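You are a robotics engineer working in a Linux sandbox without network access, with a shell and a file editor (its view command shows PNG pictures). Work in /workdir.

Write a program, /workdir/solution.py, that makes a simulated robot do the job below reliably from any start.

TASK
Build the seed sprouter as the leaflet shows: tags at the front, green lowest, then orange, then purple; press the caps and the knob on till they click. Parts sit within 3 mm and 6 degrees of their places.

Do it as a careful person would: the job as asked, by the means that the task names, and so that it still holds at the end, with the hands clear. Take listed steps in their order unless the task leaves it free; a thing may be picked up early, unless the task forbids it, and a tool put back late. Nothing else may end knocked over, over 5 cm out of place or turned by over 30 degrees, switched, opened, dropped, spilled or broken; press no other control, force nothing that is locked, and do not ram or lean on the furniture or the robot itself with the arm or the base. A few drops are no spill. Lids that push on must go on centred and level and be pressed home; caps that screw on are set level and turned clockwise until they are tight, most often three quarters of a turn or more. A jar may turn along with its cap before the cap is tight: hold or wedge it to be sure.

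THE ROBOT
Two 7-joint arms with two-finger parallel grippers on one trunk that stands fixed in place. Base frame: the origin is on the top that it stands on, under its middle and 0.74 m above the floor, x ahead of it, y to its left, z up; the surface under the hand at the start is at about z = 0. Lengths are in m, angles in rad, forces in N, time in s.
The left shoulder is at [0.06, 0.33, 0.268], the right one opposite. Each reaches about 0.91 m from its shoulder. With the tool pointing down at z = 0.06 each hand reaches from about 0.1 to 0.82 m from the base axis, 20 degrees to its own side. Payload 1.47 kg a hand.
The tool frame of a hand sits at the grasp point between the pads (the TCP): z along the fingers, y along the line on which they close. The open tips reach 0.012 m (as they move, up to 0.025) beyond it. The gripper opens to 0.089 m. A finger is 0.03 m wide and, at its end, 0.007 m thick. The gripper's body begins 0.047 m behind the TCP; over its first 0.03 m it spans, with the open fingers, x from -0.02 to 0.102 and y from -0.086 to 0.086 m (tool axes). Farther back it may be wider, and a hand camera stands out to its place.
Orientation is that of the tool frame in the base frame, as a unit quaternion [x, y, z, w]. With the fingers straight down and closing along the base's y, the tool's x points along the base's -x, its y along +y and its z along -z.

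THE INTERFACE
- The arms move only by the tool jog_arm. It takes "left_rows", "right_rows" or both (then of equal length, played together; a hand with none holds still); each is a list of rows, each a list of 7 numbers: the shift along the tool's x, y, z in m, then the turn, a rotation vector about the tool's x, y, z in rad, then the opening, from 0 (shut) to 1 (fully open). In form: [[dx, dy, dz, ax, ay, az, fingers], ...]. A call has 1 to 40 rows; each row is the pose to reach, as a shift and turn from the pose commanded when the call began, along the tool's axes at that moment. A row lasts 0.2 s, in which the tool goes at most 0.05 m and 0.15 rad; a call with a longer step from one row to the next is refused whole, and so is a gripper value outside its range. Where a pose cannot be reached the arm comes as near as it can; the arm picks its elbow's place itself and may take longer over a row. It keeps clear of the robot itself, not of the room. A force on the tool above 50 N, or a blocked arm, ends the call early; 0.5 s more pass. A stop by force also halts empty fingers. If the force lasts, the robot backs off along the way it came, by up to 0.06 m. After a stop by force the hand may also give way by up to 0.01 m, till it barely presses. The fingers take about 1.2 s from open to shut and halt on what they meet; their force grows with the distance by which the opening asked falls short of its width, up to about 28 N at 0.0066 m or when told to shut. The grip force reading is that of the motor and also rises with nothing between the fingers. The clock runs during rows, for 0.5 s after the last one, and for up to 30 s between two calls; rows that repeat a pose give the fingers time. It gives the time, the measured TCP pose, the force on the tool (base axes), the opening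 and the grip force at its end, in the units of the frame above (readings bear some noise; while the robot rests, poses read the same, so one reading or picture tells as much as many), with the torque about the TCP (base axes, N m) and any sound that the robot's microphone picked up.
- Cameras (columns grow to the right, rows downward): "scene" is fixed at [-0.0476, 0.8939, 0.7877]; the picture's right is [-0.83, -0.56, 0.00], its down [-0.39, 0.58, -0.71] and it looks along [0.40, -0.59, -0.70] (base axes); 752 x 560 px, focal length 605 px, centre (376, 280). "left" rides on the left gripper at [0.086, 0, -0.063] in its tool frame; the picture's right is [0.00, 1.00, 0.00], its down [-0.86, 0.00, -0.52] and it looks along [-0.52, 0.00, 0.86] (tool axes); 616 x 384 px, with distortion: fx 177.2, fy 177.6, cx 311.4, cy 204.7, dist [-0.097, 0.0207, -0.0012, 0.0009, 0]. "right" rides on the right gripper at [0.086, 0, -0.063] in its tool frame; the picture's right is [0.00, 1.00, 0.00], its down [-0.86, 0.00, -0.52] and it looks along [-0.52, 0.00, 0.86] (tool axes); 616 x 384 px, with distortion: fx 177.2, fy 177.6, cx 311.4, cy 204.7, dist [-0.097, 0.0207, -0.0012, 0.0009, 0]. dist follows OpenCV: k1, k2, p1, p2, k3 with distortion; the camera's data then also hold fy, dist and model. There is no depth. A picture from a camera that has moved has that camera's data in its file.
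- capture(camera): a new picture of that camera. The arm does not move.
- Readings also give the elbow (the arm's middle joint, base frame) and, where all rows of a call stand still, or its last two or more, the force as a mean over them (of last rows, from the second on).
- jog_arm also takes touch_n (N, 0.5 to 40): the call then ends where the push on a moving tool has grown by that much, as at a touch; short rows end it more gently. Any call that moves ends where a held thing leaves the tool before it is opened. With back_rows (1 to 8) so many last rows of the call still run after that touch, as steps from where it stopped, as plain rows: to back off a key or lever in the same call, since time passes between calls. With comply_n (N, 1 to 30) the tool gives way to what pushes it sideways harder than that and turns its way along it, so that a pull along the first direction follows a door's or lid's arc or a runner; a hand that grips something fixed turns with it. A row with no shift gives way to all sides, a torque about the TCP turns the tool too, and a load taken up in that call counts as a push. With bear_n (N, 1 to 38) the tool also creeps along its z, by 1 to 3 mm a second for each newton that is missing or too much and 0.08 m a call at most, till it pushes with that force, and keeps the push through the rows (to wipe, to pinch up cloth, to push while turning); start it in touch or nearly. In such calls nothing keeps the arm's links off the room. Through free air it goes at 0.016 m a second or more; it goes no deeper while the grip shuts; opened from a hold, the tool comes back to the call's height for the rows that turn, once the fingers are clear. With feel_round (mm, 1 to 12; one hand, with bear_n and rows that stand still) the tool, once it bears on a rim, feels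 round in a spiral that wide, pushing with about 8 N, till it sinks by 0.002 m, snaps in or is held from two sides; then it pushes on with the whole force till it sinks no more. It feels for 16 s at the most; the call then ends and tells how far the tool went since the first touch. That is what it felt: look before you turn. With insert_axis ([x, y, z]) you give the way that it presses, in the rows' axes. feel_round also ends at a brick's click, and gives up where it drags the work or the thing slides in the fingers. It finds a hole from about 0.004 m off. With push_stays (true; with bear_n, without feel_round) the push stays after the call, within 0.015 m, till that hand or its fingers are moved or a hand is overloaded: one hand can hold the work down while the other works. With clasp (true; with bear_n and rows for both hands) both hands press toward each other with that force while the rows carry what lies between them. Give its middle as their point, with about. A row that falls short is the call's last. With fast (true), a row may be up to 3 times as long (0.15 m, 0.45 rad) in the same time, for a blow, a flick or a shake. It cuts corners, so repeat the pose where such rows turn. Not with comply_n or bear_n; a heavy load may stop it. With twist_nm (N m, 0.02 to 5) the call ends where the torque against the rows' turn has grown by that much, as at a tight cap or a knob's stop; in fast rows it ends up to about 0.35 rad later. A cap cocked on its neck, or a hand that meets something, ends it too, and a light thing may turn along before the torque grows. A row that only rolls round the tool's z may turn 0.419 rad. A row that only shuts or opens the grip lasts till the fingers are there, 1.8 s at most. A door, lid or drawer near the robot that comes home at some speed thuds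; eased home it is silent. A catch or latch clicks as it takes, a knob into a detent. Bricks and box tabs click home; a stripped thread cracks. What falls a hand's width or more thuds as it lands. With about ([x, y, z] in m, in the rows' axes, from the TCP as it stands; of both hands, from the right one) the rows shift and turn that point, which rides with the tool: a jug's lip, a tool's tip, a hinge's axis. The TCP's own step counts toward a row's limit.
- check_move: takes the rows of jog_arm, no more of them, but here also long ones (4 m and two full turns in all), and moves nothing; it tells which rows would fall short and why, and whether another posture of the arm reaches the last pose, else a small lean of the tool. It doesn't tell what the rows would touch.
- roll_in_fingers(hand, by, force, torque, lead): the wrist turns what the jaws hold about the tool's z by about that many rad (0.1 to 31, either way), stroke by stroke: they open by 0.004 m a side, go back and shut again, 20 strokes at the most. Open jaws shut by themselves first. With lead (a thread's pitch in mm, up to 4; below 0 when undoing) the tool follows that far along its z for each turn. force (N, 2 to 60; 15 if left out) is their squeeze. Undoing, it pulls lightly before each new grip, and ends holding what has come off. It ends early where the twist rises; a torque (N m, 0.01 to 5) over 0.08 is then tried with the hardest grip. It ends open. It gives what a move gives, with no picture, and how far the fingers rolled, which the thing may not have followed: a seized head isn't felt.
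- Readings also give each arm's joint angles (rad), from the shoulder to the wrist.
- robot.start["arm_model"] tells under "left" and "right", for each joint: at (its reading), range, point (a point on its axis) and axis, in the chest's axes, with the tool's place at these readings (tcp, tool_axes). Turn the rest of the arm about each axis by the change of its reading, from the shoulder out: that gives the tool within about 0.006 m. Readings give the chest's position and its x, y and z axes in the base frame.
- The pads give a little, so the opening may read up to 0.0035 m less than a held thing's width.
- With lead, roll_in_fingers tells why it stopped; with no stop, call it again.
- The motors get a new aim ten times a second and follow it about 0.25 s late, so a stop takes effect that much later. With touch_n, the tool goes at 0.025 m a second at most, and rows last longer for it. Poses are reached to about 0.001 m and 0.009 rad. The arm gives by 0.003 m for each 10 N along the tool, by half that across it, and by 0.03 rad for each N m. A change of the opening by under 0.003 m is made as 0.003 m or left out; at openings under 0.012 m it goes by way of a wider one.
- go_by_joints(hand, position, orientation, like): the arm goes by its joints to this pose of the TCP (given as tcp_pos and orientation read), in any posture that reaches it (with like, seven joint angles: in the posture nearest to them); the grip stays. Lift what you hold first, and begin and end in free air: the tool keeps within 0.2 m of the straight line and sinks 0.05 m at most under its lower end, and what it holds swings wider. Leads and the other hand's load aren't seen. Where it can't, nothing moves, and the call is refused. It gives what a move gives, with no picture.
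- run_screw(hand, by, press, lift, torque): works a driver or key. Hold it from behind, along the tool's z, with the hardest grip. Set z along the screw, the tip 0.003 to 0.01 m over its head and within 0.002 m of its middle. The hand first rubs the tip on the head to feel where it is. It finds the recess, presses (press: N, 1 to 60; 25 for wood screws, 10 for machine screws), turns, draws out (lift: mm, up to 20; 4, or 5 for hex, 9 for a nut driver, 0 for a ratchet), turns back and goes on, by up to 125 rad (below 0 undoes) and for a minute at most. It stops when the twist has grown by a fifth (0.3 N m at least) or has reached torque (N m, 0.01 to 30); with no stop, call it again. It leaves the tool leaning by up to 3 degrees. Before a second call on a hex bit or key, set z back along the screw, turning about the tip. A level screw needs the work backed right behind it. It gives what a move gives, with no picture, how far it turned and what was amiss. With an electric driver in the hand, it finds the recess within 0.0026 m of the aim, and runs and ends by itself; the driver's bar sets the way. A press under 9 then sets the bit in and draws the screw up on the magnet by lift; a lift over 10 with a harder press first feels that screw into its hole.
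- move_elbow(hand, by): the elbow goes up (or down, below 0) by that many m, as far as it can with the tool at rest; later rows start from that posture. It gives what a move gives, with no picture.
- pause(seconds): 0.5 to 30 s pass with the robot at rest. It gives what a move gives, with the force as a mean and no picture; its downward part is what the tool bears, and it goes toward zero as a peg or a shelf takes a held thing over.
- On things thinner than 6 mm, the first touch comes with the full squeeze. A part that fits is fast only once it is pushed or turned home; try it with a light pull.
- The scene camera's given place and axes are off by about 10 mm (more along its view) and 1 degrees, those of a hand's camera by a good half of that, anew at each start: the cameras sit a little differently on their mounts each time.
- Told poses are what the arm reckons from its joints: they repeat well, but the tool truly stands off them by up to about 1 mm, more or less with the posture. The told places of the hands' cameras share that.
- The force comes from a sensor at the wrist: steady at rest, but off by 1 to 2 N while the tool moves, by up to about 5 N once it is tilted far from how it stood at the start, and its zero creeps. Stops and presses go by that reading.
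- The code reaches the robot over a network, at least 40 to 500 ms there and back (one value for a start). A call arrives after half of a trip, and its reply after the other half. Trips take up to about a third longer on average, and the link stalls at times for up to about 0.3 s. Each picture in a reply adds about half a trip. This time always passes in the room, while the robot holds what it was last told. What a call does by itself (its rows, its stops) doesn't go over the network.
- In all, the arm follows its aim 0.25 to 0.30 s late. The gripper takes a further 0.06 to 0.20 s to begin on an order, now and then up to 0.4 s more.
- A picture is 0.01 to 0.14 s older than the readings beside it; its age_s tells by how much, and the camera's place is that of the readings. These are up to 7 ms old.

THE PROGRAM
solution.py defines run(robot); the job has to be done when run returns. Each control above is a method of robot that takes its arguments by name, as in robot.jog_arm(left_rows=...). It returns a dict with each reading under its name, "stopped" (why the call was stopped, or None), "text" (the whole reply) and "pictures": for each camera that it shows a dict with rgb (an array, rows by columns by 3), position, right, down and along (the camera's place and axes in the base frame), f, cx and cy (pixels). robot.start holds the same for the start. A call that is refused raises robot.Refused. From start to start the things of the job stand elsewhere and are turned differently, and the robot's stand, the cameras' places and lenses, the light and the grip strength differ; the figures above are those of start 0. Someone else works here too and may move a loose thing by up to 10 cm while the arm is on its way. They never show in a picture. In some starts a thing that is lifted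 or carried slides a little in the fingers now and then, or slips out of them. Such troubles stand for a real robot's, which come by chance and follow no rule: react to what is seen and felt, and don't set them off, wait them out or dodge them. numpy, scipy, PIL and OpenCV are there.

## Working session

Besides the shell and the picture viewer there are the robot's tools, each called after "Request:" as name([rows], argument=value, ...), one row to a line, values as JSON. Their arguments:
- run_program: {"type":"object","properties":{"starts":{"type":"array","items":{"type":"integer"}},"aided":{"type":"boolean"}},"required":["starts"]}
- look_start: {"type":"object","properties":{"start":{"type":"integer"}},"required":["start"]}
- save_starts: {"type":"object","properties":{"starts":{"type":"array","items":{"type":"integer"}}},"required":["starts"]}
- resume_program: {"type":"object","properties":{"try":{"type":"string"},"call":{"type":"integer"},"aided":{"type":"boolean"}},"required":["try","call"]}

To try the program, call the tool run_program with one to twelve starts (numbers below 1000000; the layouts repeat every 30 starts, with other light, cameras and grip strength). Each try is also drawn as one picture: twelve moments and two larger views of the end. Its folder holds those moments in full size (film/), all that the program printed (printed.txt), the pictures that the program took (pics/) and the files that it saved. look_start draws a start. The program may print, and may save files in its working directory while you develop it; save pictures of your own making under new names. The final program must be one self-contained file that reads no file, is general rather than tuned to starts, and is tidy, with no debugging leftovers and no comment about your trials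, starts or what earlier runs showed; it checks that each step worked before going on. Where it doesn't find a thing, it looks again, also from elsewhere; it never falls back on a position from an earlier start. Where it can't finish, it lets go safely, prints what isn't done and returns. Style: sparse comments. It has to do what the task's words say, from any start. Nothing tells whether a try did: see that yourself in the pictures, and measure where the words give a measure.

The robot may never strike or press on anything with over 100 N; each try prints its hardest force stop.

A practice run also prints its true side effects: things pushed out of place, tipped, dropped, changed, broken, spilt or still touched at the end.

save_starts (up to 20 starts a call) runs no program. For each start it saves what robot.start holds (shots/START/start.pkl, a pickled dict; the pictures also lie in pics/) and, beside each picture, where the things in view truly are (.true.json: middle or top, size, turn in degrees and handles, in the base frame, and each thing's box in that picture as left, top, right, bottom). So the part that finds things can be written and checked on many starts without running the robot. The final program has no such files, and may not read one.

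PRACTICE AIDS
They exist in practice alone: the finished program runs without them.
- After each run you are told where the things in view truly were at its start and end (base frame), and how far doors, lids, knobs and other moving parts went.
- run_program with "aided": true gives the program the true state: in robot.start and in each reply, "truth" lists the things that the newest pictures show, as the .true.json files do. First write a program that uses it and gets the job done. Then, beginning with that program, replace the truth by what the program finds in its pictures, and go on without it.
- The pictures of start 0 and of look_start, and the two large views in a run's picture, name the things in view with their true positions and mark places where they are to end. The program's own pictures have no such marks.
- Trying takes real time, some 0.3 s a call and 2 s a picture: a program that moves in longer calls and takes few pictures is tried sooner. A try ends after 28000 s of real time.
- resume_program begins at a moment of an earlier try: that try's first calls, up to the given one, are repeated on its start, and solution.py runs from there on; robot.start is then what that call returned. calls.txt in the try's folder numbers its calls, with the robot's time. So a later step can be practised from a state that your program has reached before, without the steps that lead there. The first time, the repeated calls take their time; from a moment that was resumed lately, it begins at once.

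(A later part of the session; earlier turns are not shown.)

```bash
cd /workdir && cat src/00_geom.py src/10_models.py src/20_vision.py
```

```text
"""Builds the three-storey seed sprouter. Poses are 4 x 4 matrices in the base frame."""
from collections import namedtuple
from contextlib import suppress
from functools import lru_cache
from itertools import product

import cv2
import numpy as np
from scipy.spatial.transform import Rotation

MM = 0.001
PI = np.pi
DEG = PI / 180
EX, EY, EZ = np.eye(3)
inv = np.linalg.inv
norm = np.linalg.norm


def wrap(angle, period=2 * PI):
    return (angle + period / 2) % period - period / 2


def shift(x=0.0, y=0.0, z=0.0):
    T = np.eye(4)
    T[:3, 3] = x, y, z
    return T


def turn(vector):
    T = np.eye(4)
    T[:3, :3] = cv2.Rodrigues(np.asarray(vector, float))[0]
    return T


def turn_about(point, vector):
    return shift(*point) @ turn(vector) @ shift(*-point)


def twist(v):
    return shift(*v[:3]) @ turn(v[3:6])


def untwist(T):
    return np.r_[T[:3, 3], Rotation.from_matrix(T[:3, :3]).as_rotvec()]


def flat(x, y, z, yaw):
    return shift(x, y, z) @ turn(EZ * yaw)


def yaw_of(T):
    return np.arctan2(T[1, 0], T[0, 0])


def apply(T, points):
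    return np.asarray(points) @ T[:3, :3].T + T[:3, 3]


def raised(T, height):
    return shift(z=height) @ T


def gap(A, B):
    v = untwist(inv(A) @ B)
    return norm(v[:3]), norm(v[3:])


def box(x0, x1, y0, y1, z0, z1):
    """Corners of a box whose bounds are given in mm."""
    return np.array([[x, y, z] for x in (x0, x1) for y in (y0, y1) for z in (z0, z1)]) * MM


def slab(half, z0, z1):
    return box(-half, half, -half, half, z0, z1)


def cylinder(radius, z0, z1, x=0.0, y=0.0):
    a = np.arange(32) * PI / 16
    return np.vstack([np.c_[x + radius * np.cos(a), y + radius * np.sin(a), np.full(32, z)]
                      for z in (z0, z1)]) * MM


# Colour changes met when crossing an edge from outside to inside.
PALE = np.array([-0.3, 0.3, 1.0])
MINT = np.array([-1.0, 0.8, 0.4])
GREEN = np.array([-1.0, 1.0, 0.0])
RED = np.array([0.5, -1.0, 0.0])
PURPLE = np.array([0.0, -1.0, 1.0])
ORANGE = np.array([0.8, 0.0, -1.2])
DARK = np.full(3, -1 / 3)


def dots(xs, ys, zs):
    return np.array([[x, y, z] for x in xs for y in ys for z in zs]) * MM


def quartered(points):
    return [apply(turn(EZ * k * PI / 2), points) for k in range(4)]


def squares(halves, z):
    return np.vstack([side for h in halves
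                      for side in quartered(dots(np.linspace(-h, h, h // 3 + 2)[1:], [h], [z]))])


def circles(radii, z, x=0.0, y=0.0):
    return np.vstack([cylinder(r, z, z, x, y)[:32:2] for r in radii])


class Kind:
    """Shape of a part; the origin is under its middle and its front faces -y.

    solids are boxes that fill it. bodies are convex pieces seen by their silhouette and marks
    flat figures on upward faces. paint tells which colour is seen where. front is the feature
    that shows which way it faces: its colour, points on it, points beside it and its normal.
    blank is where a plate lacks its colour. folds is the symmetry about z.
    """

    def __init__(self, name, solids, bodies=(), paint=(), marks=(), front=None, blank=None,
                 folds=1):
        self.name, self.bodies, self.marks = name, list(bodies), list(marks)
        self.paint, self.front, self.blank, self.folds = list(paint), front, blank, folds
        self.middles = np.array([s.mean(0) for s in solids])
        self.halves = np.array([np.ptp(s, axis=0) / 2 for s in solids])
        self.corners = np.vstack(solids)
        self.height = self.corners[:, 2].max()
        self.radius = norm(self.corners[:, :2], axis=1).max()
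        self.points = np.vstack([
            dots(*[np.linspace(a, b, int((b - a) / 20) + 2) for a, b in zip(s[0] / MM, s[-1] / MM)])
            for s in solids])


def walls(inner, outer, z0, z1):
    return [wall for a, b in ((inner, outer), (-outer, -inner))
            for wall in (box(a, b, -outer, outer, z0, z1), box(-outer, outer, a, b, z0, z1))]


def plate_kind(name, half, height, colour, contrast, blank):
    plate = box(-half, half, -1.5, 1.5, 0, height)
    paint = [(colour, dots(range(2 - half, half - 1, 3), [0], [height - 3]))]
    return Kind(name, [plate], [(plate, contrast)], paint, blank=blank, folds=2)


def round_kind(name, radius, height, colour, contrast):
    body = np.vstack([cylinder(radius, 1, height - 1), cylinder(radius - 1, 0, height)])
    paint = [(colour, cylinder(radius * 0.6, 3, height - 3)[::4])]
    return Kind(name, [slab(radius, 0, height)], [(body, contrast)], paint, folds=24)


BASIN = Kind("basin", [slab(72, 0, 10), *walls(55, 64, 10, 46)],
             [(slab(64, 10, 46), GREEN), (slab(71.7, 1, 9.5), GREEN)],
             [("teal", squares([48, 55, 62], 28)), ("wood", squares([75, 81, 87], 28))],
             front=("pale", dots(range(-30, 31, 6), [-64], [20, 32]),
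                    dots([-50, -43, 43, 50], [-64], [20, 32]), 0.5 * EZ - EY))
HOLDER = box(-20.5, 20.5, -83, -73.2, 8, 21)
TRAY = Kind("tray",
            [slab(53, 0, 4), *walls(55, 58, 6, 42), HOLDER,
             box(-20.5, 20.5, -75, -56, 8, 11), box(22, 30, 22, 30, 6, 21)],
            [(np.vstack([slab(58, 6, 42), slab(53, 0, 0)]), MINT), (HOLDER, PALE)],
            [("pale", squares([30, 46, 51, 56], 8)), ("pale", squares([46, 51, 56], 40)),
             ("wood", squares([63, 68, 73], 24))],
            marks=[(box(-17.4, 17.4, -79.8, -76.2, 21, 21), DARK)],
            front=("pale", dots(range(-18, 19, 6), [-81.4, -74.7], [21]),
                   dots([-34, -28, 28, 34], [-81.4, -74.7], [21]), EZ))
SIEVE = Kind("sieve", [slab(51, 0, 6), box(-1.5, 1.5, -49, 49, 6, 28)], [(slab(51, 4.5, 6), PALE)],
             [("white", squares([15, 35, 42, 48], 6)), ("wood", squares([55, 60, 65], 6))],
             marks=[(cylinder(8.5, 6, 6, 26, 26), DARK)],
             front=("wood", circles([2, 4], 4, 26, 26), circles([13], 6, 26, 26), EZ))
LID = Kind("lid", [slab(58, 0, 10), slab(5, 10, 25)], [(slab(58, 6, 10), GREEN)],
           [("green", squares([15, 30, 48, 54], 9)), ("wood", squares([62, 67, 72], 9))],
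           marks=[(bar, DARK) for y in (37, 43)
                  for bar in quartered(box(-20, 20, y - 1, y + 1, 10.2, 10.2))], folds=4)
DIVIDER = plate_kind("divider", 49, 22, "green", GREEN, dots([-1, 0, 1], [0], range(2, 9)))
TAGS = [plate_kind(colour + " tag", 17, 26, colour, contrast,
                   dots(range(-12, 13), [0], range(16, 22)))
        for colour, contrast in (("green", GREEN), ("orange", ORANGE), ("purple", PURPLE))]
CAP = round_kind("cap", 7.3, 24, "red", RED)
KNOB = round_kind("knob", 12, 24, "white", PALE)
ROUND = CAP, KNOB
PLATES = DIVIDER, *TAGS
LARGE = TRAY, SIEVE, LID
SLOTS = (40, -40, 0)
RACK = Kind("rack", [box(-113, 63.5, -55, 55, 0, 13)],
            paint=[("wood", dots(range(-110, 61, 10), [-60, -20, 20, 60], [19]))])
SPROUTER = Kind("sprouter", [box(-60, 60, -83, 60, 0, 165)])
LEAN = turn(-EX * 30 * DEG)
LEAFLET = Kind("leaflet", [box(-212, 212, 15 * k, 175, 26 * k, 26 * k + 28) for k in range(10)],
               [(apply(LEAN, box(-210, 210, 0, 0, 3, 297)), PALE)],
               [("white", apply(LEAN, dots(range(-204, 205, 8), [0], [10, 60]))),
                ("wood", dots(range(-204, 205, 8), [-8, -16], [0])),
                ("wood", dots([-222, -232, 222, 232], range(0, 50, 8), [0]))])


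class Thing:
    """A part in the room; base is the thing that carries it, or itself."""

    def __init__(self, kind, pose, fallen=False):
        self.kind, self.pose, self.base = kind, pose, self
        self.fallen, self.astray, self.checked = fallen, False, False
        self.failed, self.guesses = [], []

    @property
    def middle(self):
        return apply(self.pose, EZ * self.kind.height / 2)


class Boxes:
    """The solids of some things, for distance and line-of-sight queries."""

    def __init__(self, things):
        frames = [inv(t.pose @ shift(*m)) for t in things for m in t.kind.middles]
        self.frames = np.array(frames).reshape(-1, 4, 4)
        self.halves = np.array([h for t in things for h in t.kind.halves]).reshape(-1, 1, 3)

    def local(self, points):
        return points @ self.frames[:, :3, :3].transpose(0, 2, 1) + self.frames[:, None, :3, 3]

    def distance(self, points):
        d = abs(self.local(points)) - self.halves
        return (norm(np.maximum(d, 0), axis=2) + np.minimum(d.max(2), 0)).min(0, initial=1.0)

    def floor(self, points):
        """Height of the highest broad solid under or over each point."""
        over = (abs(self.local(points)) < self.halves + 2 * MM)[..., :2].all(2)
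        tops = inv(self.frames)[:, 2, 3:] + self.halves[..., 2]
        return (tops * over * (self.halves[..., :2].min(2) > 0.03)).max(0, initial=0.0)

    def hide(self, eye, points, grow):
        start = self.local(eye[None])
        way = self.local(points) - start + 1e-12
        halves = np.maximum(self.halves + grow, 1e-5)
        a, b = (-halves - start) / way, (halves - start) / way
        enter, leave = np.minimum(a, b).max(2), np.maximum(a, b).min(2)
        return ((enter < leave) & (leave > 0) & (enter < 1)).any(0)


ON_TABLE = np.array([0.02, 0.02, 1e-6, 1e-6, 1e-6, 0.2])
EDGE_ON = np.array([2e-5, 0.02, 1e-6, 1e-6, 1e-6, 0.2])
AT_REST = np.array([0.02, 0.02, 1e-6, 1e-6, 1e-6, 0.003])
ANY_WAY = np.array([0.02, 0.02, 0.02, 0.2, 0.2, 0.2])
UNSEEN = 0.35
MOUNT_ERROR = np.array([0.006, 0.006, 0.008, 0.012, 0.012, 0.012])


def ramp(x, zero, one):
    return np.clip((x - zero) / (one - zero), 0, 1)


def colour_maps(image):
    red, green, blue = np.log(image + 8).transpose(2, 0, 1)
    g, b, tint = green - red, blue - red, green - blue
    wood = ramp(g, -0.12, -0.22) * ramp(g, -0.75, -0.6) * ramp(tint, 0.1, 0.22)
    light = image.max(2) / np.median(np.append(image[..., 0][wood > 0.9], 170))
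    plain = ramp(g, -0.22, -0.12) * ramp(g, 0.2, 0.1) * ramp(b, -0.55, -0.38)
    orange = ramp(tint, 0.4, 0.6) * ramp(image @ ORANGE / np.exp(0.35 * red), 11, 14.5)
    maps = {"wood": wood,
            "pale": ramp(g, -0.25, -0.15) * ramp(g, 0.25, 0.15) * ramp(light, 0.35, 0.65),
            "white": plain * ramp(light, 0.85, 1.1),
            "green": ramp(g, -0.15, 0.02) * ramp(tint, 0.3, 0.45),
            "teal": ramp(g, -0.02, 0.08) * ramp(tint, 0.6, 0.45) * ramp(light, 1.05, 0.85),
            "red": ramp(g, -0.7, -0.9) * ramp(b, -0.75, -1.0),
            "purple": ramp(g, -0.3, -0.45) * ramp(tint, 0.1, -0.15),
            "orange": cv2.morphologyEx(orange, cv2.MORPH_CLOSE, np.ones((7, 7)))}
    return {name: np.float32(values) for name, values in maps.items()}


def sample(image, uv, method=cv2.INTER_LINEAR):
    return cv2.remap(image, np.float32(uv), None, method)


def lever(frame, points, gradient):
    """How a measure with this gradient changes when the points move by a twist in frame."""
    g = gradient @ frame[:3, :3]
    return np.c_[g, np.cross(apply(inv(frame), points), g)]


class Shot:
    """A hand camera's picture; free marks the pixels that the robot does not cover."""

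    def __init__(self, picture, arm, links):
        self.arm = arm
        self.told = np.eye(4)
        self.told[:3] = np.transpose([picture[k] for k in ("right", "down", "along", "position")])
        self.lens = np.array([[picture["f"], 0, picture["cx"] - 0.5],
                              [0, picture["fy"], picture["cy"] - 0.5], [0, 0, 1]])
        self.dist = np.array(picture["dist"])
        self.image = cv2.GaussianBlur(np.float32(picture["rgb"]), (0, 0), 0.6)
        self.colours = colour_maps(self.image)
        self.free = self.uncovered(arm.hand(arm.pose)[:-2], links)

    def uncovered(self, hand, links):
        rows, columns = self.image.shape[:2]
        uv = np.dstack(np.meshgrid(np.arange(0.5, columns, 2), np.arange(0.5, rows, 2)))
        rays = cv2.undistortPoints(uv.reshape(-1, 1, 2), self.lens, self.dist)[:, 0]
        rays = np.c_[rays, np.ones(len(rays))]
        rays /= norm(rays, axis=1, keepdims=True)

        def covered(balls, grow):
            centres = apply(inv(self.pose), balls[:, :3])
            along = np.maximum(rays @ centres.T, 0)
            inside = along ** 2 - (centres ** 2).sum(1) + (balls[:, 3] + grow) ** 2
            entry = np.where(inside > 0, along - np.sqrt(abs(inside)), 9).min(1)
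            hit = (entry < 9) & (apply(self.pose, rays * entry[:, None])[:, 2] > 0)
            hit = hit.reshape(uv.shape[:2])
            return cv2.resize(np.uint8(hit), (columns, rows), interpolation=cv2.INTER_NEAREST)

        fingers = cv2.dilate(covered(hand, 0.012) & (self.image.max(2) < 40), np.ones((5, 5)))
        free = np.float32((fingers | covered(hand, 0.002) | covered(links, -0.005)) == 0)
        free[:3] = free[-45:] = free[:, :3] = free[:, -3:] = 0
        return free

    @property
    def pose(self):
        return self.told @ twist(self.arm.mount)

    @property
    def eye(self):
        return self.pose[:3, 3]

    def project(self, points):
        q = apply(inv(self.pose), points)
        x, y = (np.clip(q[..., k] / np.maximum(q[..., 2], 1e-6), -5, 5) for k in (0, 1))
        k1, k2, p1, p2, k3 = self.dist
        r = x * x + y * y
        scale = 1 + r * (k1 + r * (k2 + r * k3)) + 2 * (p1 * y + p2 * x)
        bent = np.stack([x * scale + p2 * r, y * scale + p1 * r], -1)
        return bent @ self.lens[:2, :2] + self.lens[:2, 2]

    def outline(self, corners):
        """Points along the silhouette of a convex body, and its direction at each."""
        q = apply(inv(self.pose), corners)
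        if q[:, 2].min() < 0.01:
            return np.zeros((2, 0, 3))
        a = corners[cv2.convexHull(np.float32(q[:, :2] / q[:, 2:]), returnPoints=False)[:, 0]]
        b = np.roll(a, -1, axis=0)
        lengths = np.minimum(norm(self.project(b) - self.project(a), axis=1), 160) + 1e-9
        along = np.arange(1.5, lengths.sum(), 3)
        side = np.searchsorted(lengths.cumsum(), along)
        rest = (lengths.cumsum()[side] - along) / lengths[side]
        return b[side] - (b - a)[side] * rest[:, None], (b - a)[side]

    def edges(self, thing, own, others, radius):
        """The thing's edge points in view: gradient and offset (px) to the picture's edges."""
        eye = self.eye
        close = radius <= 3 and norm(thing.middle - eye) < 0.25
        pieces = []
        for figures, depth in ((thing.kind.bodies, 2), (thing.kind.marks * int(close), 1)):
            for corners, contrast in figures:
                points, ways = self.outline(apply(thing.pose, corners))
                keep = ~own.hide(eye, eye + (points - eye) * depth, -0.6 * MM)
                pieces.append(np.c_[points, ways, np.tile(contrast, (len(points), 1))][keep])
        pieces = np.vstack(pieces + [np.zeros((0, 9))])
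        if len(pieces):
            free = sample(self.free, self.project(pieces[None, :, :3]))[0] > 0.99
            pieces = pieces[free & ~others.hide(eye, pieces[:, :3], MM)]
        if not len(pieces):
            return None
        points, ways, contrast = np.hsplit(pieces, 3)
        uv = self.project(points)
        outward = (self.project(points + 1e-3 * ways) - uv)[:, ::-1] * [1, -1]
        outward /= norm(outward, axis=1, keepdims=True) + 1e-12
        steps = np.arange(-radius - 1, radius + 1.01, 0.25)
        across = uv[:, None] + steps[:, None] * outward[:, None]
        profile = sample(self.image, across, cv2.INTER_CUBIC)
        rise = np.einsum("nsc,nc->ns", profile[:, :-4] - profile[:, 4:], contrast)
        before, at, after, steps = rise[:, :-2], rise[:, 1:-1], rise[:, 2:], steps[3:-3]
        peak = (at >= np.maximum(before, after)) & (at > 6)
        merit = peak * at * np.exp(-0.5 * (steps / radius) ** 2)
        best = np.arange(len(points)), merit.argmax(1)
        bend = np.minimum(before - 2 * at + after, -1e-6)[best]
        offset = steps[best[1]] + 0.125 * (before - after)[best] / bend
        gradient = np.transpose([((self.project(points + 1e-5 * e) - uv) * outward).sum(1) / 1e-5
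                                 for e in np.eye(3)])
        return points, gradient, np.where(merit[best] > 0, offset, 1e3)


def move_group(group, T):
    for thing in group:
        thing.pose = T @ thing.pose


def adjust(groups, shots, scene, radii, freedom=ON_TABLE, frame=None, arms=()):
    """Fit rigid groups of things, and the camera mounts of arms, to the edges in the shots.

    Returns the share of each group's visible outline that lies on an edge.
    """
    sigma = np.concatenate([freedom] * len(groups) + [MOUNT_ERROR] * len(arms))
    total = np.concatenate([np.zeros(6 * len(groups))] + [arm.mount for arm in arms])
    for radius in radii:
        frames = [shift(*g[0].middle) if frame is None else frame for g in groups]
        rows = [np.zeros((0, len(sigma) + 2))]
        for k, thing in [(k, thing) for k, group in enumerate(groups) for thing in group]:
            others = Boxes([t for t in {*scene, *groups[k]} if t is not thing])
            own = Boxes([t for t in groups[k] if len(t.kind.bodies + t.kind.marks) > 1])
            for shot in shots:
                found = shot.edges(thing, own, others, radius)
                if not found:
                    continue
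                points, gradient, offset = found
                block = np.zeros((len(points), len(sigma) // 6, 6))
                block[:, k] = lever(frames[k], points, gradient)
                if shot.arm in arms:
                    mount = len(groups) + arms.index(shot.arm)
                    block[:, mount] = -lever(shot.pose, points, gradient)
                rows.append(np.c_[block.reshape(len(points), -1), offset, np.full(len(points), k)])
        rows = np.vstack(rows)
        J, offset, owner = rows[:, :-2], rows[:, -2], rows[:, -1]
        step = np.zeros(len(sigma))
        for scale in radius * np.array([0.8, 0.5, 0.35, 0.25, 0.25]):
            weight = (offset < 100) / (1 + ((J @ step - offset) / scale) ** 2)
            step = np.linalg.solve(J.T * weight @ J + np.diag(sigma ** -2.0),
                                   J.T @ (weight * offset) - total / sigma ** 2)
        total += step
        for group, F, v in zip(groups, frames, step.reshape(-1, 6)):
            move_group(group, F @ twist(v) @ inv(F))
        for arm, v in zip(arms, step.reshape(-1, 6)[len(groups):]):
            arm.mount = arm.mount + v
    agrees = abs(J @ step - offset) < 1.0
    return [agrees[owner == k].sum() / ((owner == k).sum() + 2) for k in range(len(groups))]


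def blend(shots, weights, colour, points):
    maps = [1 - s.colours[colour[4:]] if colour.startswith("not ") else s.colours[colour]
            for s in shots]
    values = [sample(m, shot.project(points)) for m, shot in zip(maps, shots)]
    return (np.einsum("s...,s...", weights, values) + 1e-3 * UNSEEN) / (np.sum(weights, 0) + 1e-3)


def steepness(shot, points, facing=EZ):
    way = shot.eye - points
    cosine = np.maximum(way @ facing / norm(way, axis=-1), 0)
    return sample(shot.free, shot.project(points)) * cosine ** 6


def coverage(shots, boxes, colour, points, facing=EZ):
    """How much of these points is seen in that colour."""
    weights = [steepness(s, points[None], facing) * ~boxes.hide(s.eye, points, -0.6 * MM)
               for s in shots]
    return blend(shots, weights, colour, points[None]).mean()


def paint_of(group):
    """Colours and where they are to be seen; small parts stand out against what they lie on."""
    first = group[0]
    # From afar, the orange tag cannot be told from the rack's wood.
    group = [t for t in group if t.kind is not TAGS[1]] if first.kind is RACK else [first]
    paint = [(colour, apply(t.pose, points)) for t in group for colour, points in t.kind.paint]
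    if len(paint) == 1 and first.kind is not RACK:
        colour, points = paint[0]
        around = first.middle + dots(range(-60, 61, 3), range(-60, 61, 3), [0])
        around = around[abs(Boxes(group).distance(around) - 5 * MM) < 3 * MM]
        paint += [(colour, 2 * first.middle - points),
                  ("not " + colour if first.fallen else "wood", around)]
    return [(colour, np.vstack([p for c, p in paint if c == colour])) for colour in dict(paint)]


class Chart:
    """Shots laid over the table and the supports on it and blended, steep views counting most."""

    def __init__(self, shots, boxes, middle, reach, cell, supports=()):
        self.shots, self.cell, self.layers = shots, cell, {}
        xs, ys = (np.arange(m - r, m + r, cell) for m, r in zip(middle, reach))
        self.grid = np.stack(np.meshgrid(xs, ys, [0.0], indexing="ij"), -1)[:, :, 0]
        self.grid[..., 2] = Boxes(supports).floor(self.grid.reshape(-1, 3)).reshape(len(xs), -1)
        coarse = self.grid[2::4, 2::4] + 0.01 * EZ
        self.open = [cv2.resize(np.float32(~boxes.hide(s.eye, coarse.reshape(-1, 3), 0))
                                .reshape(coarse.shape[:2]), (len(ys), len(xs))) for s in shots]

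    def layer(self, colour, z):
        if (colour, z) not in self.layers:
            points = self.grid + z * EZ
            weights = [steepness(s, points) * seen for s, seen in zip(self.shots, self.open)]
            self.layers[colour, z] = np.float32(blend(self.shots, weights, colour, points))
        return self.layers[colour, z]

    def match(self, colour, points):
        n = int(abs(points[:, :2]).max() / self.cell) + 1
        cells, levels = np.int32(np.round(points[:, :2] / self.cell)) + n, points[:, 2].round(2)
        score = 0
        for level in np.unique(levels):
            kernel = np.zeros((2 * n + 1, 2 * n + 1), np.float32)
            np.add.at(kernel, tuple(cells[levels == level].T), 1 / len(points))
            layer = self.layer(colour, points[levels == level, 2].mean().round(3))
            score = score + cv2.filter2D(layer, -1, kernel, borderType=cv2.BORDER_CONSTANT)
        return score

    def peaks(self, group, count):
        """The level moves that bring a group onto the places which look most like it."""
        home, paint = shift(*-group[0].middle[:2]), paint_of(group)
        step, span = {CAP: (30, 180), KNOB: (45, 180), RACK: (4, 360), LEAFLET: (4, 360),
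                      **dict.fromkeys(PLATES, (6, 180))}.get(group[0].kind, (6, 90))
        turns = [turn(EZ * yaw * DEG) @ home for yaw in range(0, span, step)]
        scores = np.prod([[self.match(c, apply(T, p)) for T in turns] for c, p in paint], 0)
        best, found = scores.max(0), []
        for _ in range(count):
            i, j = np.unravel_index(best.argmax(), best.shape)
            if best[i, j] > 0.05:
                found.append(shift(*self.grid[i, j]) @ turns[scores[:, i, j].argmax()])
            best[norm(self.grid - self.grid[i, j], axis=2) < max(group[0].kind.radius, 0.018)] = 0
        return found
```

```bash
cd /workdir && cat src/30_arm.py src/40_motion.py
```

```text
UPPER_ARM = np.array([0.0525, 0, 0.293])
FOREARM = np.array([-0.0775, 0, 0.3425])
WRIST_TO_TCP = np.array([-0.076, 0, 0.2468])
HALF_TURN = np.diag([-1.0, -1.0, 1.0])
LOWEST = np.array([-2.6, -1.9, -1.6, 0.55, -1.9, 0.12, -2.95])
HIGHEST = np.array([2.6, 1.9, 1.6, 3.05, 1.9, 2.6, 2.95])
DOWN = turn(EX * PI)
TIP = 0.025
FULL_OPENING = 0.0888
POLE = Thing(Kind("pole", [box(-150, 52, -52, 52, 0, 70), box(-150, 72, -32, 32, 60, 103),
                           box(-150, 20, -30, 30, 103, 900)]), np.eye(4))


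class Trouble(Exception):
    """A step did not go as planned."""


class Blocked(Trouble):
    """An arm cannot get to where it should."""


class Lost(Trouble):
    """A thing cannot be found."""


def about_z(a):
    c, s, o = np.cos(a), np.sin(a), np.zeros_like(a)
    return np.stack([c, -s, o, s, c, o, o, o, o + 1], -1).reshape(np.shape(a) + (3, 3))


def about_y(a):
    c, s, o = np.cos(a), np.sin(a), np.zeros_like(a)
    return np.stack([c, o, s, o, o + 1, o, -s, o, c], -1).reshape(np.shape(a) + (3, 3))


@lru_cache(64)
def hand_balls(opening):
    """Spheres (x, y, z, radius) that fill the gripper, in the tool frame."""
    w = opening / MM / 2
    half = [(x, w + 3.5, z, 3.5) for x in (-11.5, -4, 4, 11.5) for z in (21.5, 15, 9)]
    half += [(x, w + 6, z, 6) for x in (-9, 0, 9) for z in (3, -5, -13)]
    half += [(x, w + 9, -22, 10) for x in (-8, 8)]
    half += [(0, 22 + w, -38, 16), (0, 40 + 0.65 * w, -56, 18)]
    half += [(x, 26, z, 25) for x in (-15, 15) for z in (-74, -110, -145)]
    half += [(-48, 14, z, 16) for z in (-110, -132)]
    balls = half + [(x, -y, z, r) for x, y, z, r in half] + [(60, 0, -98, 12), (88, 0, -72, 20)]
    return np.array(balls) * MM


def moved(T, balls):
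    return np.c_[apply(T, balls[:, :3]), balls[:, 3]]


def ball_gap(A, B):
    return (norm(A[:, None, :3] - B[None, :, :3], axis=2) - A[:, None, 3] - B[None, :, 3]).min()


def path(stops, step, swing=0.13):
    """Poses from the first stop through the others, at most that far apart."""
    poses = []
    for A, B in zip(stops, stops[1:]):
        v = untwist(inv(A) @ B)
        n = int(max(norm(v[:3]) / step, norm(v[3:]) / swing)) + 1
        poses += [A @ twist(v * k / n) for k in range(1, n + 1)]
    return poses


def backed(T, distance):
    """A tool pose drawn back as nearly upward as the gap between its fingers allows."""
    up = EZ - T[:3, 1] * T[2, 1]
    return shift(*up * distance / norm(up)) @ T


class Arm:
    def __init__(self, robot, side):
        self.robot, self.side = robot, side
        model = robot.start["arm_model"][side]
        self.shoulder = np.add(robot.start["chest position"], model["point"][0])
        self.outward = np.sign(self.shoulder[1])
        self.signs = np.where(np.arange(7) % 2, 1, np.sign(model["axis"][0][2]))
        self.column = np.array([[*self.shoulder[:2], z, 0.062] for z in np.arange(0, 0.3, 0.04)])
        self.stand = np.vstack([self.column, [*self.shoulder, 0.115]])
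        self.mount, self.clicked = np.zeros(6), False
        self.held = self.hold = self.first_hold = None
        self.read(robot.start)
        self.aim, self.opening = self.pose, self.width

    def read(self, reply):
        self.q = np.array(reply[self.side + "_joint angles"])
        self.pose = self.forward(self.q)[0]
        self.pose[:3, 3] = reply[self.side + "_tcp_pos"]
        self.width = reply[self.side + "_gripper_width"]
        self.force = np.array(reply[self.side + "_wrist_force"])
        if self.held:
            self.held.pose = self.pose @ self.hold

    def forward(self, q):
        """The tool pose, and spheres around the links from the shoulder out."""
        q = q * self.signs
        upper = about_z(q[0]) @ about_y(q[1]) @ about_z(q[2])
        fore = upper @ about_y(q[3])
        hand = fore @ about_z(q[4]) @ about_y(q[5])
        elbow = self.shoulder + upper @ UPPER_ARM
        wrist = elbow + fore @ FOREARM
        T = shift(*(wrist + hand @ WRIST_TO_TCP))
        T[:3, :3] = hand @ about_z(q[6]) @ HALF_TURN
        balls = [[*(self.shoulder + upper[:, 2] * z), 0.085] for z in (0, 0.1, 0.2)]
        balls += [[*elbow, 0.115], [*(wrist - fore[:, 2] * 0.27), 0.09]]
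        balls += [[*(wrist - fore[:, 2] * z), 0.075] for z in (0.18, 0.09, 0)]
        balls += [[*(T[:3, 3] - T[:3, 2] * z), 0.055] for z in (0.26, 0.19)]
        return T, np.array(balls)

    def posture(self, T):
        """The most relaxed joint angles for a tool pose and their cost, or None."""
        q7 = np.linspace(LOWEST[6], HIGHEST[6], 237)
        hand = T[:3, :3] @ HALF_TURN @ about_z(-q7)
        v = (self.shoulder - T[:3, 3]) @ hand + WRIST_TO_TCP
        a, b = norm(UPPER_ARM), norm(FOREARM)
        straight = np.arctan2(*UPPER_ARM[::2]) - np.arctan2(*FOREARM[::2])
        found = []
        with np.errstate(invalid="ignore"):
            q4 = straight + np.arccos(((v * v).sum(1) - a * a - b * b) / (2 * a * b))
            u = -FOREARM - about_y(-q4) @ UPPER_ARM
            bend = np.arccos(u[:, 2] / np.hypot(v[:, 0], v[:, 2]))
            for way in (1, -1):
                q6 = wrap(np.arctan2(-v[:, 0], v[:, 2]) + way * bend)
                w = np.einsum("nij,nj->ni", about_y(q6), v)
                q5 = wrap(np.arctan2(0, u[:, 0]) - np.arctan2(w[:, 1], w[:, 0]))
                R = hand @ about_y(-q6) @ about_z(-q5) @ about_y(-q4)
                for s in (1, -1):
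                    found.append(np.c_[np.arctan2(s * R[:, 1, 2], s * R[:, 0, 2]),
                                       s * np.arccos(R[:, 2, 2]),
                                       np.arctan2(s * R[:, 2, 1], -s * R[:, 2, 0]), q4, q5, q6, q7])
        Q = np.vstack(found)
        # With the upper arm upright, joints 1 and 3 share an axis.
        share = Q[:, 2] * (abs(Q[:, 1]) < 0.06)
        Q[:, 0], Q[:, 2] = wrap(Q[:, 0] + share), Q[:, 2] - share
        Q[:, 1] *= np.cos(share)
        Q = Q[((Q >= LOWEST) & (Q <= HIGHEST)).all(1)]
        if not len(Q):
            return None
        cost = (0.5 * Q[:, 2] ** 2 + 8 * (np.sin(Q[:, 1]) * np.sin(Q[:, 2])) ** 2
                + 0.15 * Q[:, 4] ** 2 + 2 * np.maximum(abs(Q[:, 6]) - 2.2, 0) ** 2
                + 3 * np.maximum(1.1 - Q[:, 3], 0) ** 2 + 10 * np.maximum(Q[:, 3] - 2.8, 0) ** 2
                + 8 * np.maximum(0.45 - Q[:, 5], 0) ** 2)
        return Q[cost.argmin()] * self.signs, cost.min()

    @property
    def load(self):
        return apply(self.hold, self.held.kind.points) if self.held else None

    def hand(self, T, opening=None):
        return moved(T, hand_balls(max(self.width, self.opening) if opening is None else opening))

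    def balls(self, q):
        T, links = self.forward(q)
        return np.vstack([links, self.hand(T)])

    def jog(self, poses, **options):
        """Play tool poses as rows, keeping track of the pose that is commanded."""
        for first in range(0, len(poses), 40):
            part = poses[first:first + 40]
            fingers = min(self.opening / FULL_OPENING, 1.0)
            rows = [untwist(inv(self.aim) @ T).tolist() + [float(fingers)] for T in part]
            try:
                reply = self.robot.jog_arm(**{self.side + "_rows": rows}, **options)
            except self.robot.Refused as refusal:
                raise Blocked("the %s arm fell behind" % self.side) from refusal
            self.read(reply)
            self.clicked |= any(row.startswith("heard") and ("snap" in row or "click" in row)
                                for row in reply["text"].splitlines())
            if reply["stopped"]:
                way = path([self.aim, *part], 0.3 * MM, 0.01)
                self.aim = min(way, key=lambda T: np.dot(gap(T, self.pose), (1, 0.1)))
            else:
                self.aim = part[-1]
            error = untwist(inv(self.aim) @ self.pose)
            if norm(self.force) < 3 and not reply["stopped"]:
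                astray = norm(error[:3]) > 1.5 * MM or norm(error[3:]) > 0.015
                self.aim = self.aim @ twist(error * (1 if astray else 0.2))
            if self.held and (self.width < 1.2 * MM or "left the tool" in reply["text"]):
                thing, self.held = self.held, None
                thing.astray = True
                raise Trouble("the %s left the fingers" % thing.kind.name)
            if reply["stopped"]:
                break
        return reply

    def follow(self, poses):
        reply = self.jog(poses)
        distance, angle = gap(self.pose, poses[-1])
        if reply["stopped"] or distance > 6 * MM or angle > 0.04:
            self.aim = self.pose
            raise Blocked("the %s arm did not arrive (%s)" % (self.side, reply["stopped"]))

    def move(self, *stops, step=0.04):
        self.follow(path([self.aim, *stops], step))

    def feel(self, T, force, step=2 * MM):
        """Go slowly toward T until the push has grown by force."""
        return self.jog(path([self.aim, T], step), touch_n=force)

    def press(self, limit, travel):
        """Push down a little harder each time until something clicks, then ease off."""
        lowest, zero = self.aim[2, 3] - travel, self.force[2]
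        for _ in range(20):
            if self.clicked or self.force[2] - zero > limit or self.pose[2, 3] < lowest:
                break
            if self.jog([raised(self.aim, -1.5 * MM)] * 2)["stopped"]:
                break
            self.note("press", self.force, (self.pose[2, 3] - lowest) / MM)
        self.jog([raised(self.aim, self.pose[2, 3] - self.aim[2, 3])])

    def grip(self, opening):
        self.opening = opening
        return self.jog([self.aim])


def tool_down(x, y, z, camera_side):
    return flat(x, y, z, camera_side) @ DOWN


class Room:
    """What stands on the table, and how the arms get around it."""

    def __init__(self, robot):
        self.robot = robot
        self.arms = [Arm(robot, "left"), Arm(robot, "right")]
        self.things = []

    def other(self, arm):
        return self.arms[arm is self.arms[0]]

    def obstacles(self, *ignored, extra=()):
        skip = ignored + tuple(arm.held for arm in self.arms)
        return Boxes([t for t in self.things if t not in skip] + [POLE, *extra])

    def clearance(self, arm, q, boxes, T=None, opening=None, load=None):
        """Least room around an arm and its load, leaving out the other arm's moving links."""
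        reached, links = arm.forward(q)
        T = reached if T is None else T
        load = np.zeros((0, 4)) if load is None else np.c_[apply(T, load), np.zeros(len(load))]
        balls = np.vstack([links[3:], arm.hand(T, opening), load])
        room = np.minimum(boxes.distance(balls[:, :3]), balls[:, 2]) - balls[:, 3]
        hand = np.vstack([arm.hand(T, FULL_OPENING), load])
        own = np.vstack([arm.column, links[:3] - [0, 0, 0, 0.025]])
        return min(room.min(), ball_gap(hand, own) - 0.017,
                   ball_gap(links[6:], arm.stand) + 0.02,
                   ball_gap(np.vstack([links[3:], hand]), self.other(arm).stand) - 0.017)

    def escape(self, arm, T):
        """The way out from a column so near that only wide open fingers keep clear of it."""
        for owner in self.arms:
            if ball_gap(arm.hand(T, 0.03), owner.column) < 0.028:
                away = (T[:3, 3] - owner.shoulder) * [1, 1, 0]
                return shift(*0.025 * away / norm(away))
        return None

    def waypoints(self, arm, goal, limit):
        """Postures to pass after the start and before the goal, the plainest choices first."""
        def above(T, z, pull, swing):
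            inward = np.r_[(arm.shoulder - T[:3, 3])[:2], 0]
            T = shift(*np.cross(inward, EZ) * swing / norm(inward)) @ raised(T, max(z - T[2, 3], 0))
            for share in np.linspace(pull, 1, 6):
                found = arm.posture(shift(*inward * (1 - 0.4 / norm(inward)) * share) @ T)
                if found and found[1] < limit:
                    return [found[0]]
            return []

        yield [], []
        for swing, pull, z in product((0, 0.1, -0.1), (0, 1), (0.14, 0.2, 0.26, 0.32, 0.38)):
            yield [above(T, z, pull, swing) if swing or pull or T[2, 3] < z else []
                   for T in (arm.pose, goal)]

    def route(self, arm, goal):
        """Joint angles along a clear way to goal."""
        end = arm.posture(goal)
        if end is None:
            raise Blocked("the %s arm cannot reach that far" % arm.side)
        boxes, load = self.obstacles(), arm.load
        rooms = np.array([self.clearance(arm, q, boxes, load=load) for q in (arm.q, end[0])])
        ends = np.array([arm.pose[:3, 3], goal[:3, 3]])

        def clear(q, margin):
            away = norm(arm.forward(q)[0][:3, 3] - ends, axis=1)
            need = min(margin, *(rooms - 4 * MM + 4 * margin * away))
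            return self.clearance(arm, q, boxes, load=load) >= need

        rolls, margins = (None, 0.5, 1, 0), [0.015] if arm.held else [0.03, 0.012]
        for roll_at, margin in [*product(rolls, margins), *product(rolls, [0.005])]:
            for first, last in self.waypoints(arm, goal, end[1] + 1.5):
                out, back, way = [arm.q] + first, last + [end[0]], []
                if roll_at is not None:
                    q = out[-1] + roll_at * (back[0] - out[-1])
                    out += [np.r_[q[:6], out[-1][6]], np.r_[q[:6], back[0][6]]]
                for a, b in zip(out + back, out[1:] + back):
                    length = gap(arm.forward(a)[0], arm.forward(b)[0])[0]
                    n = int(max(abs(b - a).max() / 0.12, length / 0.03)) + 1
                    way += list(np.linspace(a, b, n + 1)[1:])
                if all(clear(q, margin) for q in way):
                    return way
        raise Blocked("no clear way for the %s arm" % arm.side)

    def make_way(self, arm, postures):
        """Swing the other arm aside if it stands near these postures of arm."""
        other = self.other(arm)
        swept = np.vstack([arm.balls(q) for q in postures])
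        best, choice = ball_gap(swept, other.balls(other.q)[3:]), None
        for bearing in np.array([0, 25, 45, 65, 85]) * DEG * other.outward:
            if best > (0.09 if choice is None else 0.16):
                break
            x, y = other.shoulder[:2] + 0.38 * np.array([np.cos(bearing), np.sin(bearing)])
            roll = np.clip(other.q[6] * other.signs[6], -2, 2)
            T = tool_down(x, y, 0.34, bearing - roll)
            room = ball_gap(swept, other.balls(other.posture(T)[0])[3:])
            if room > best + 0.01:
                best, choice = room, T
        if choice is not None:
            self.drive(other, self.route(other, choice), choice)

    def drive(self, arm, way, goal):
        stops = [arm.forward(q)[0] for q in way[:-1]] + [goal]
        arm.follow(path([arm.aim, *stops], 0.045, 0.14))
        if norm(arm.forward(arm.q)[1][3] - arm.forward(way[-1])[1][3]) > 0.06:
            with suppress(self.robot.Refused):
                arm.read(self.robot.go_by_joints(
                    hand=arm.side, position=goal[:3, 3].tolist(), like=way[-1].tolist(),
                    orientation=Rotation.from_matrix(goal[:3, :3]).as_quat().tolist()))
                arm.aim = arm.pose

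    def travel(self, arm, goal, then=()):
        """Go to goal; then names tool poses that are to follow from there."""
        way = self.route(arm, goal)
        later = [found[0] for found in map(arm.posture, then) if found]
        self.make_way(arm, way[::-2] + later)
        self.drive(arm, way, goal)
```

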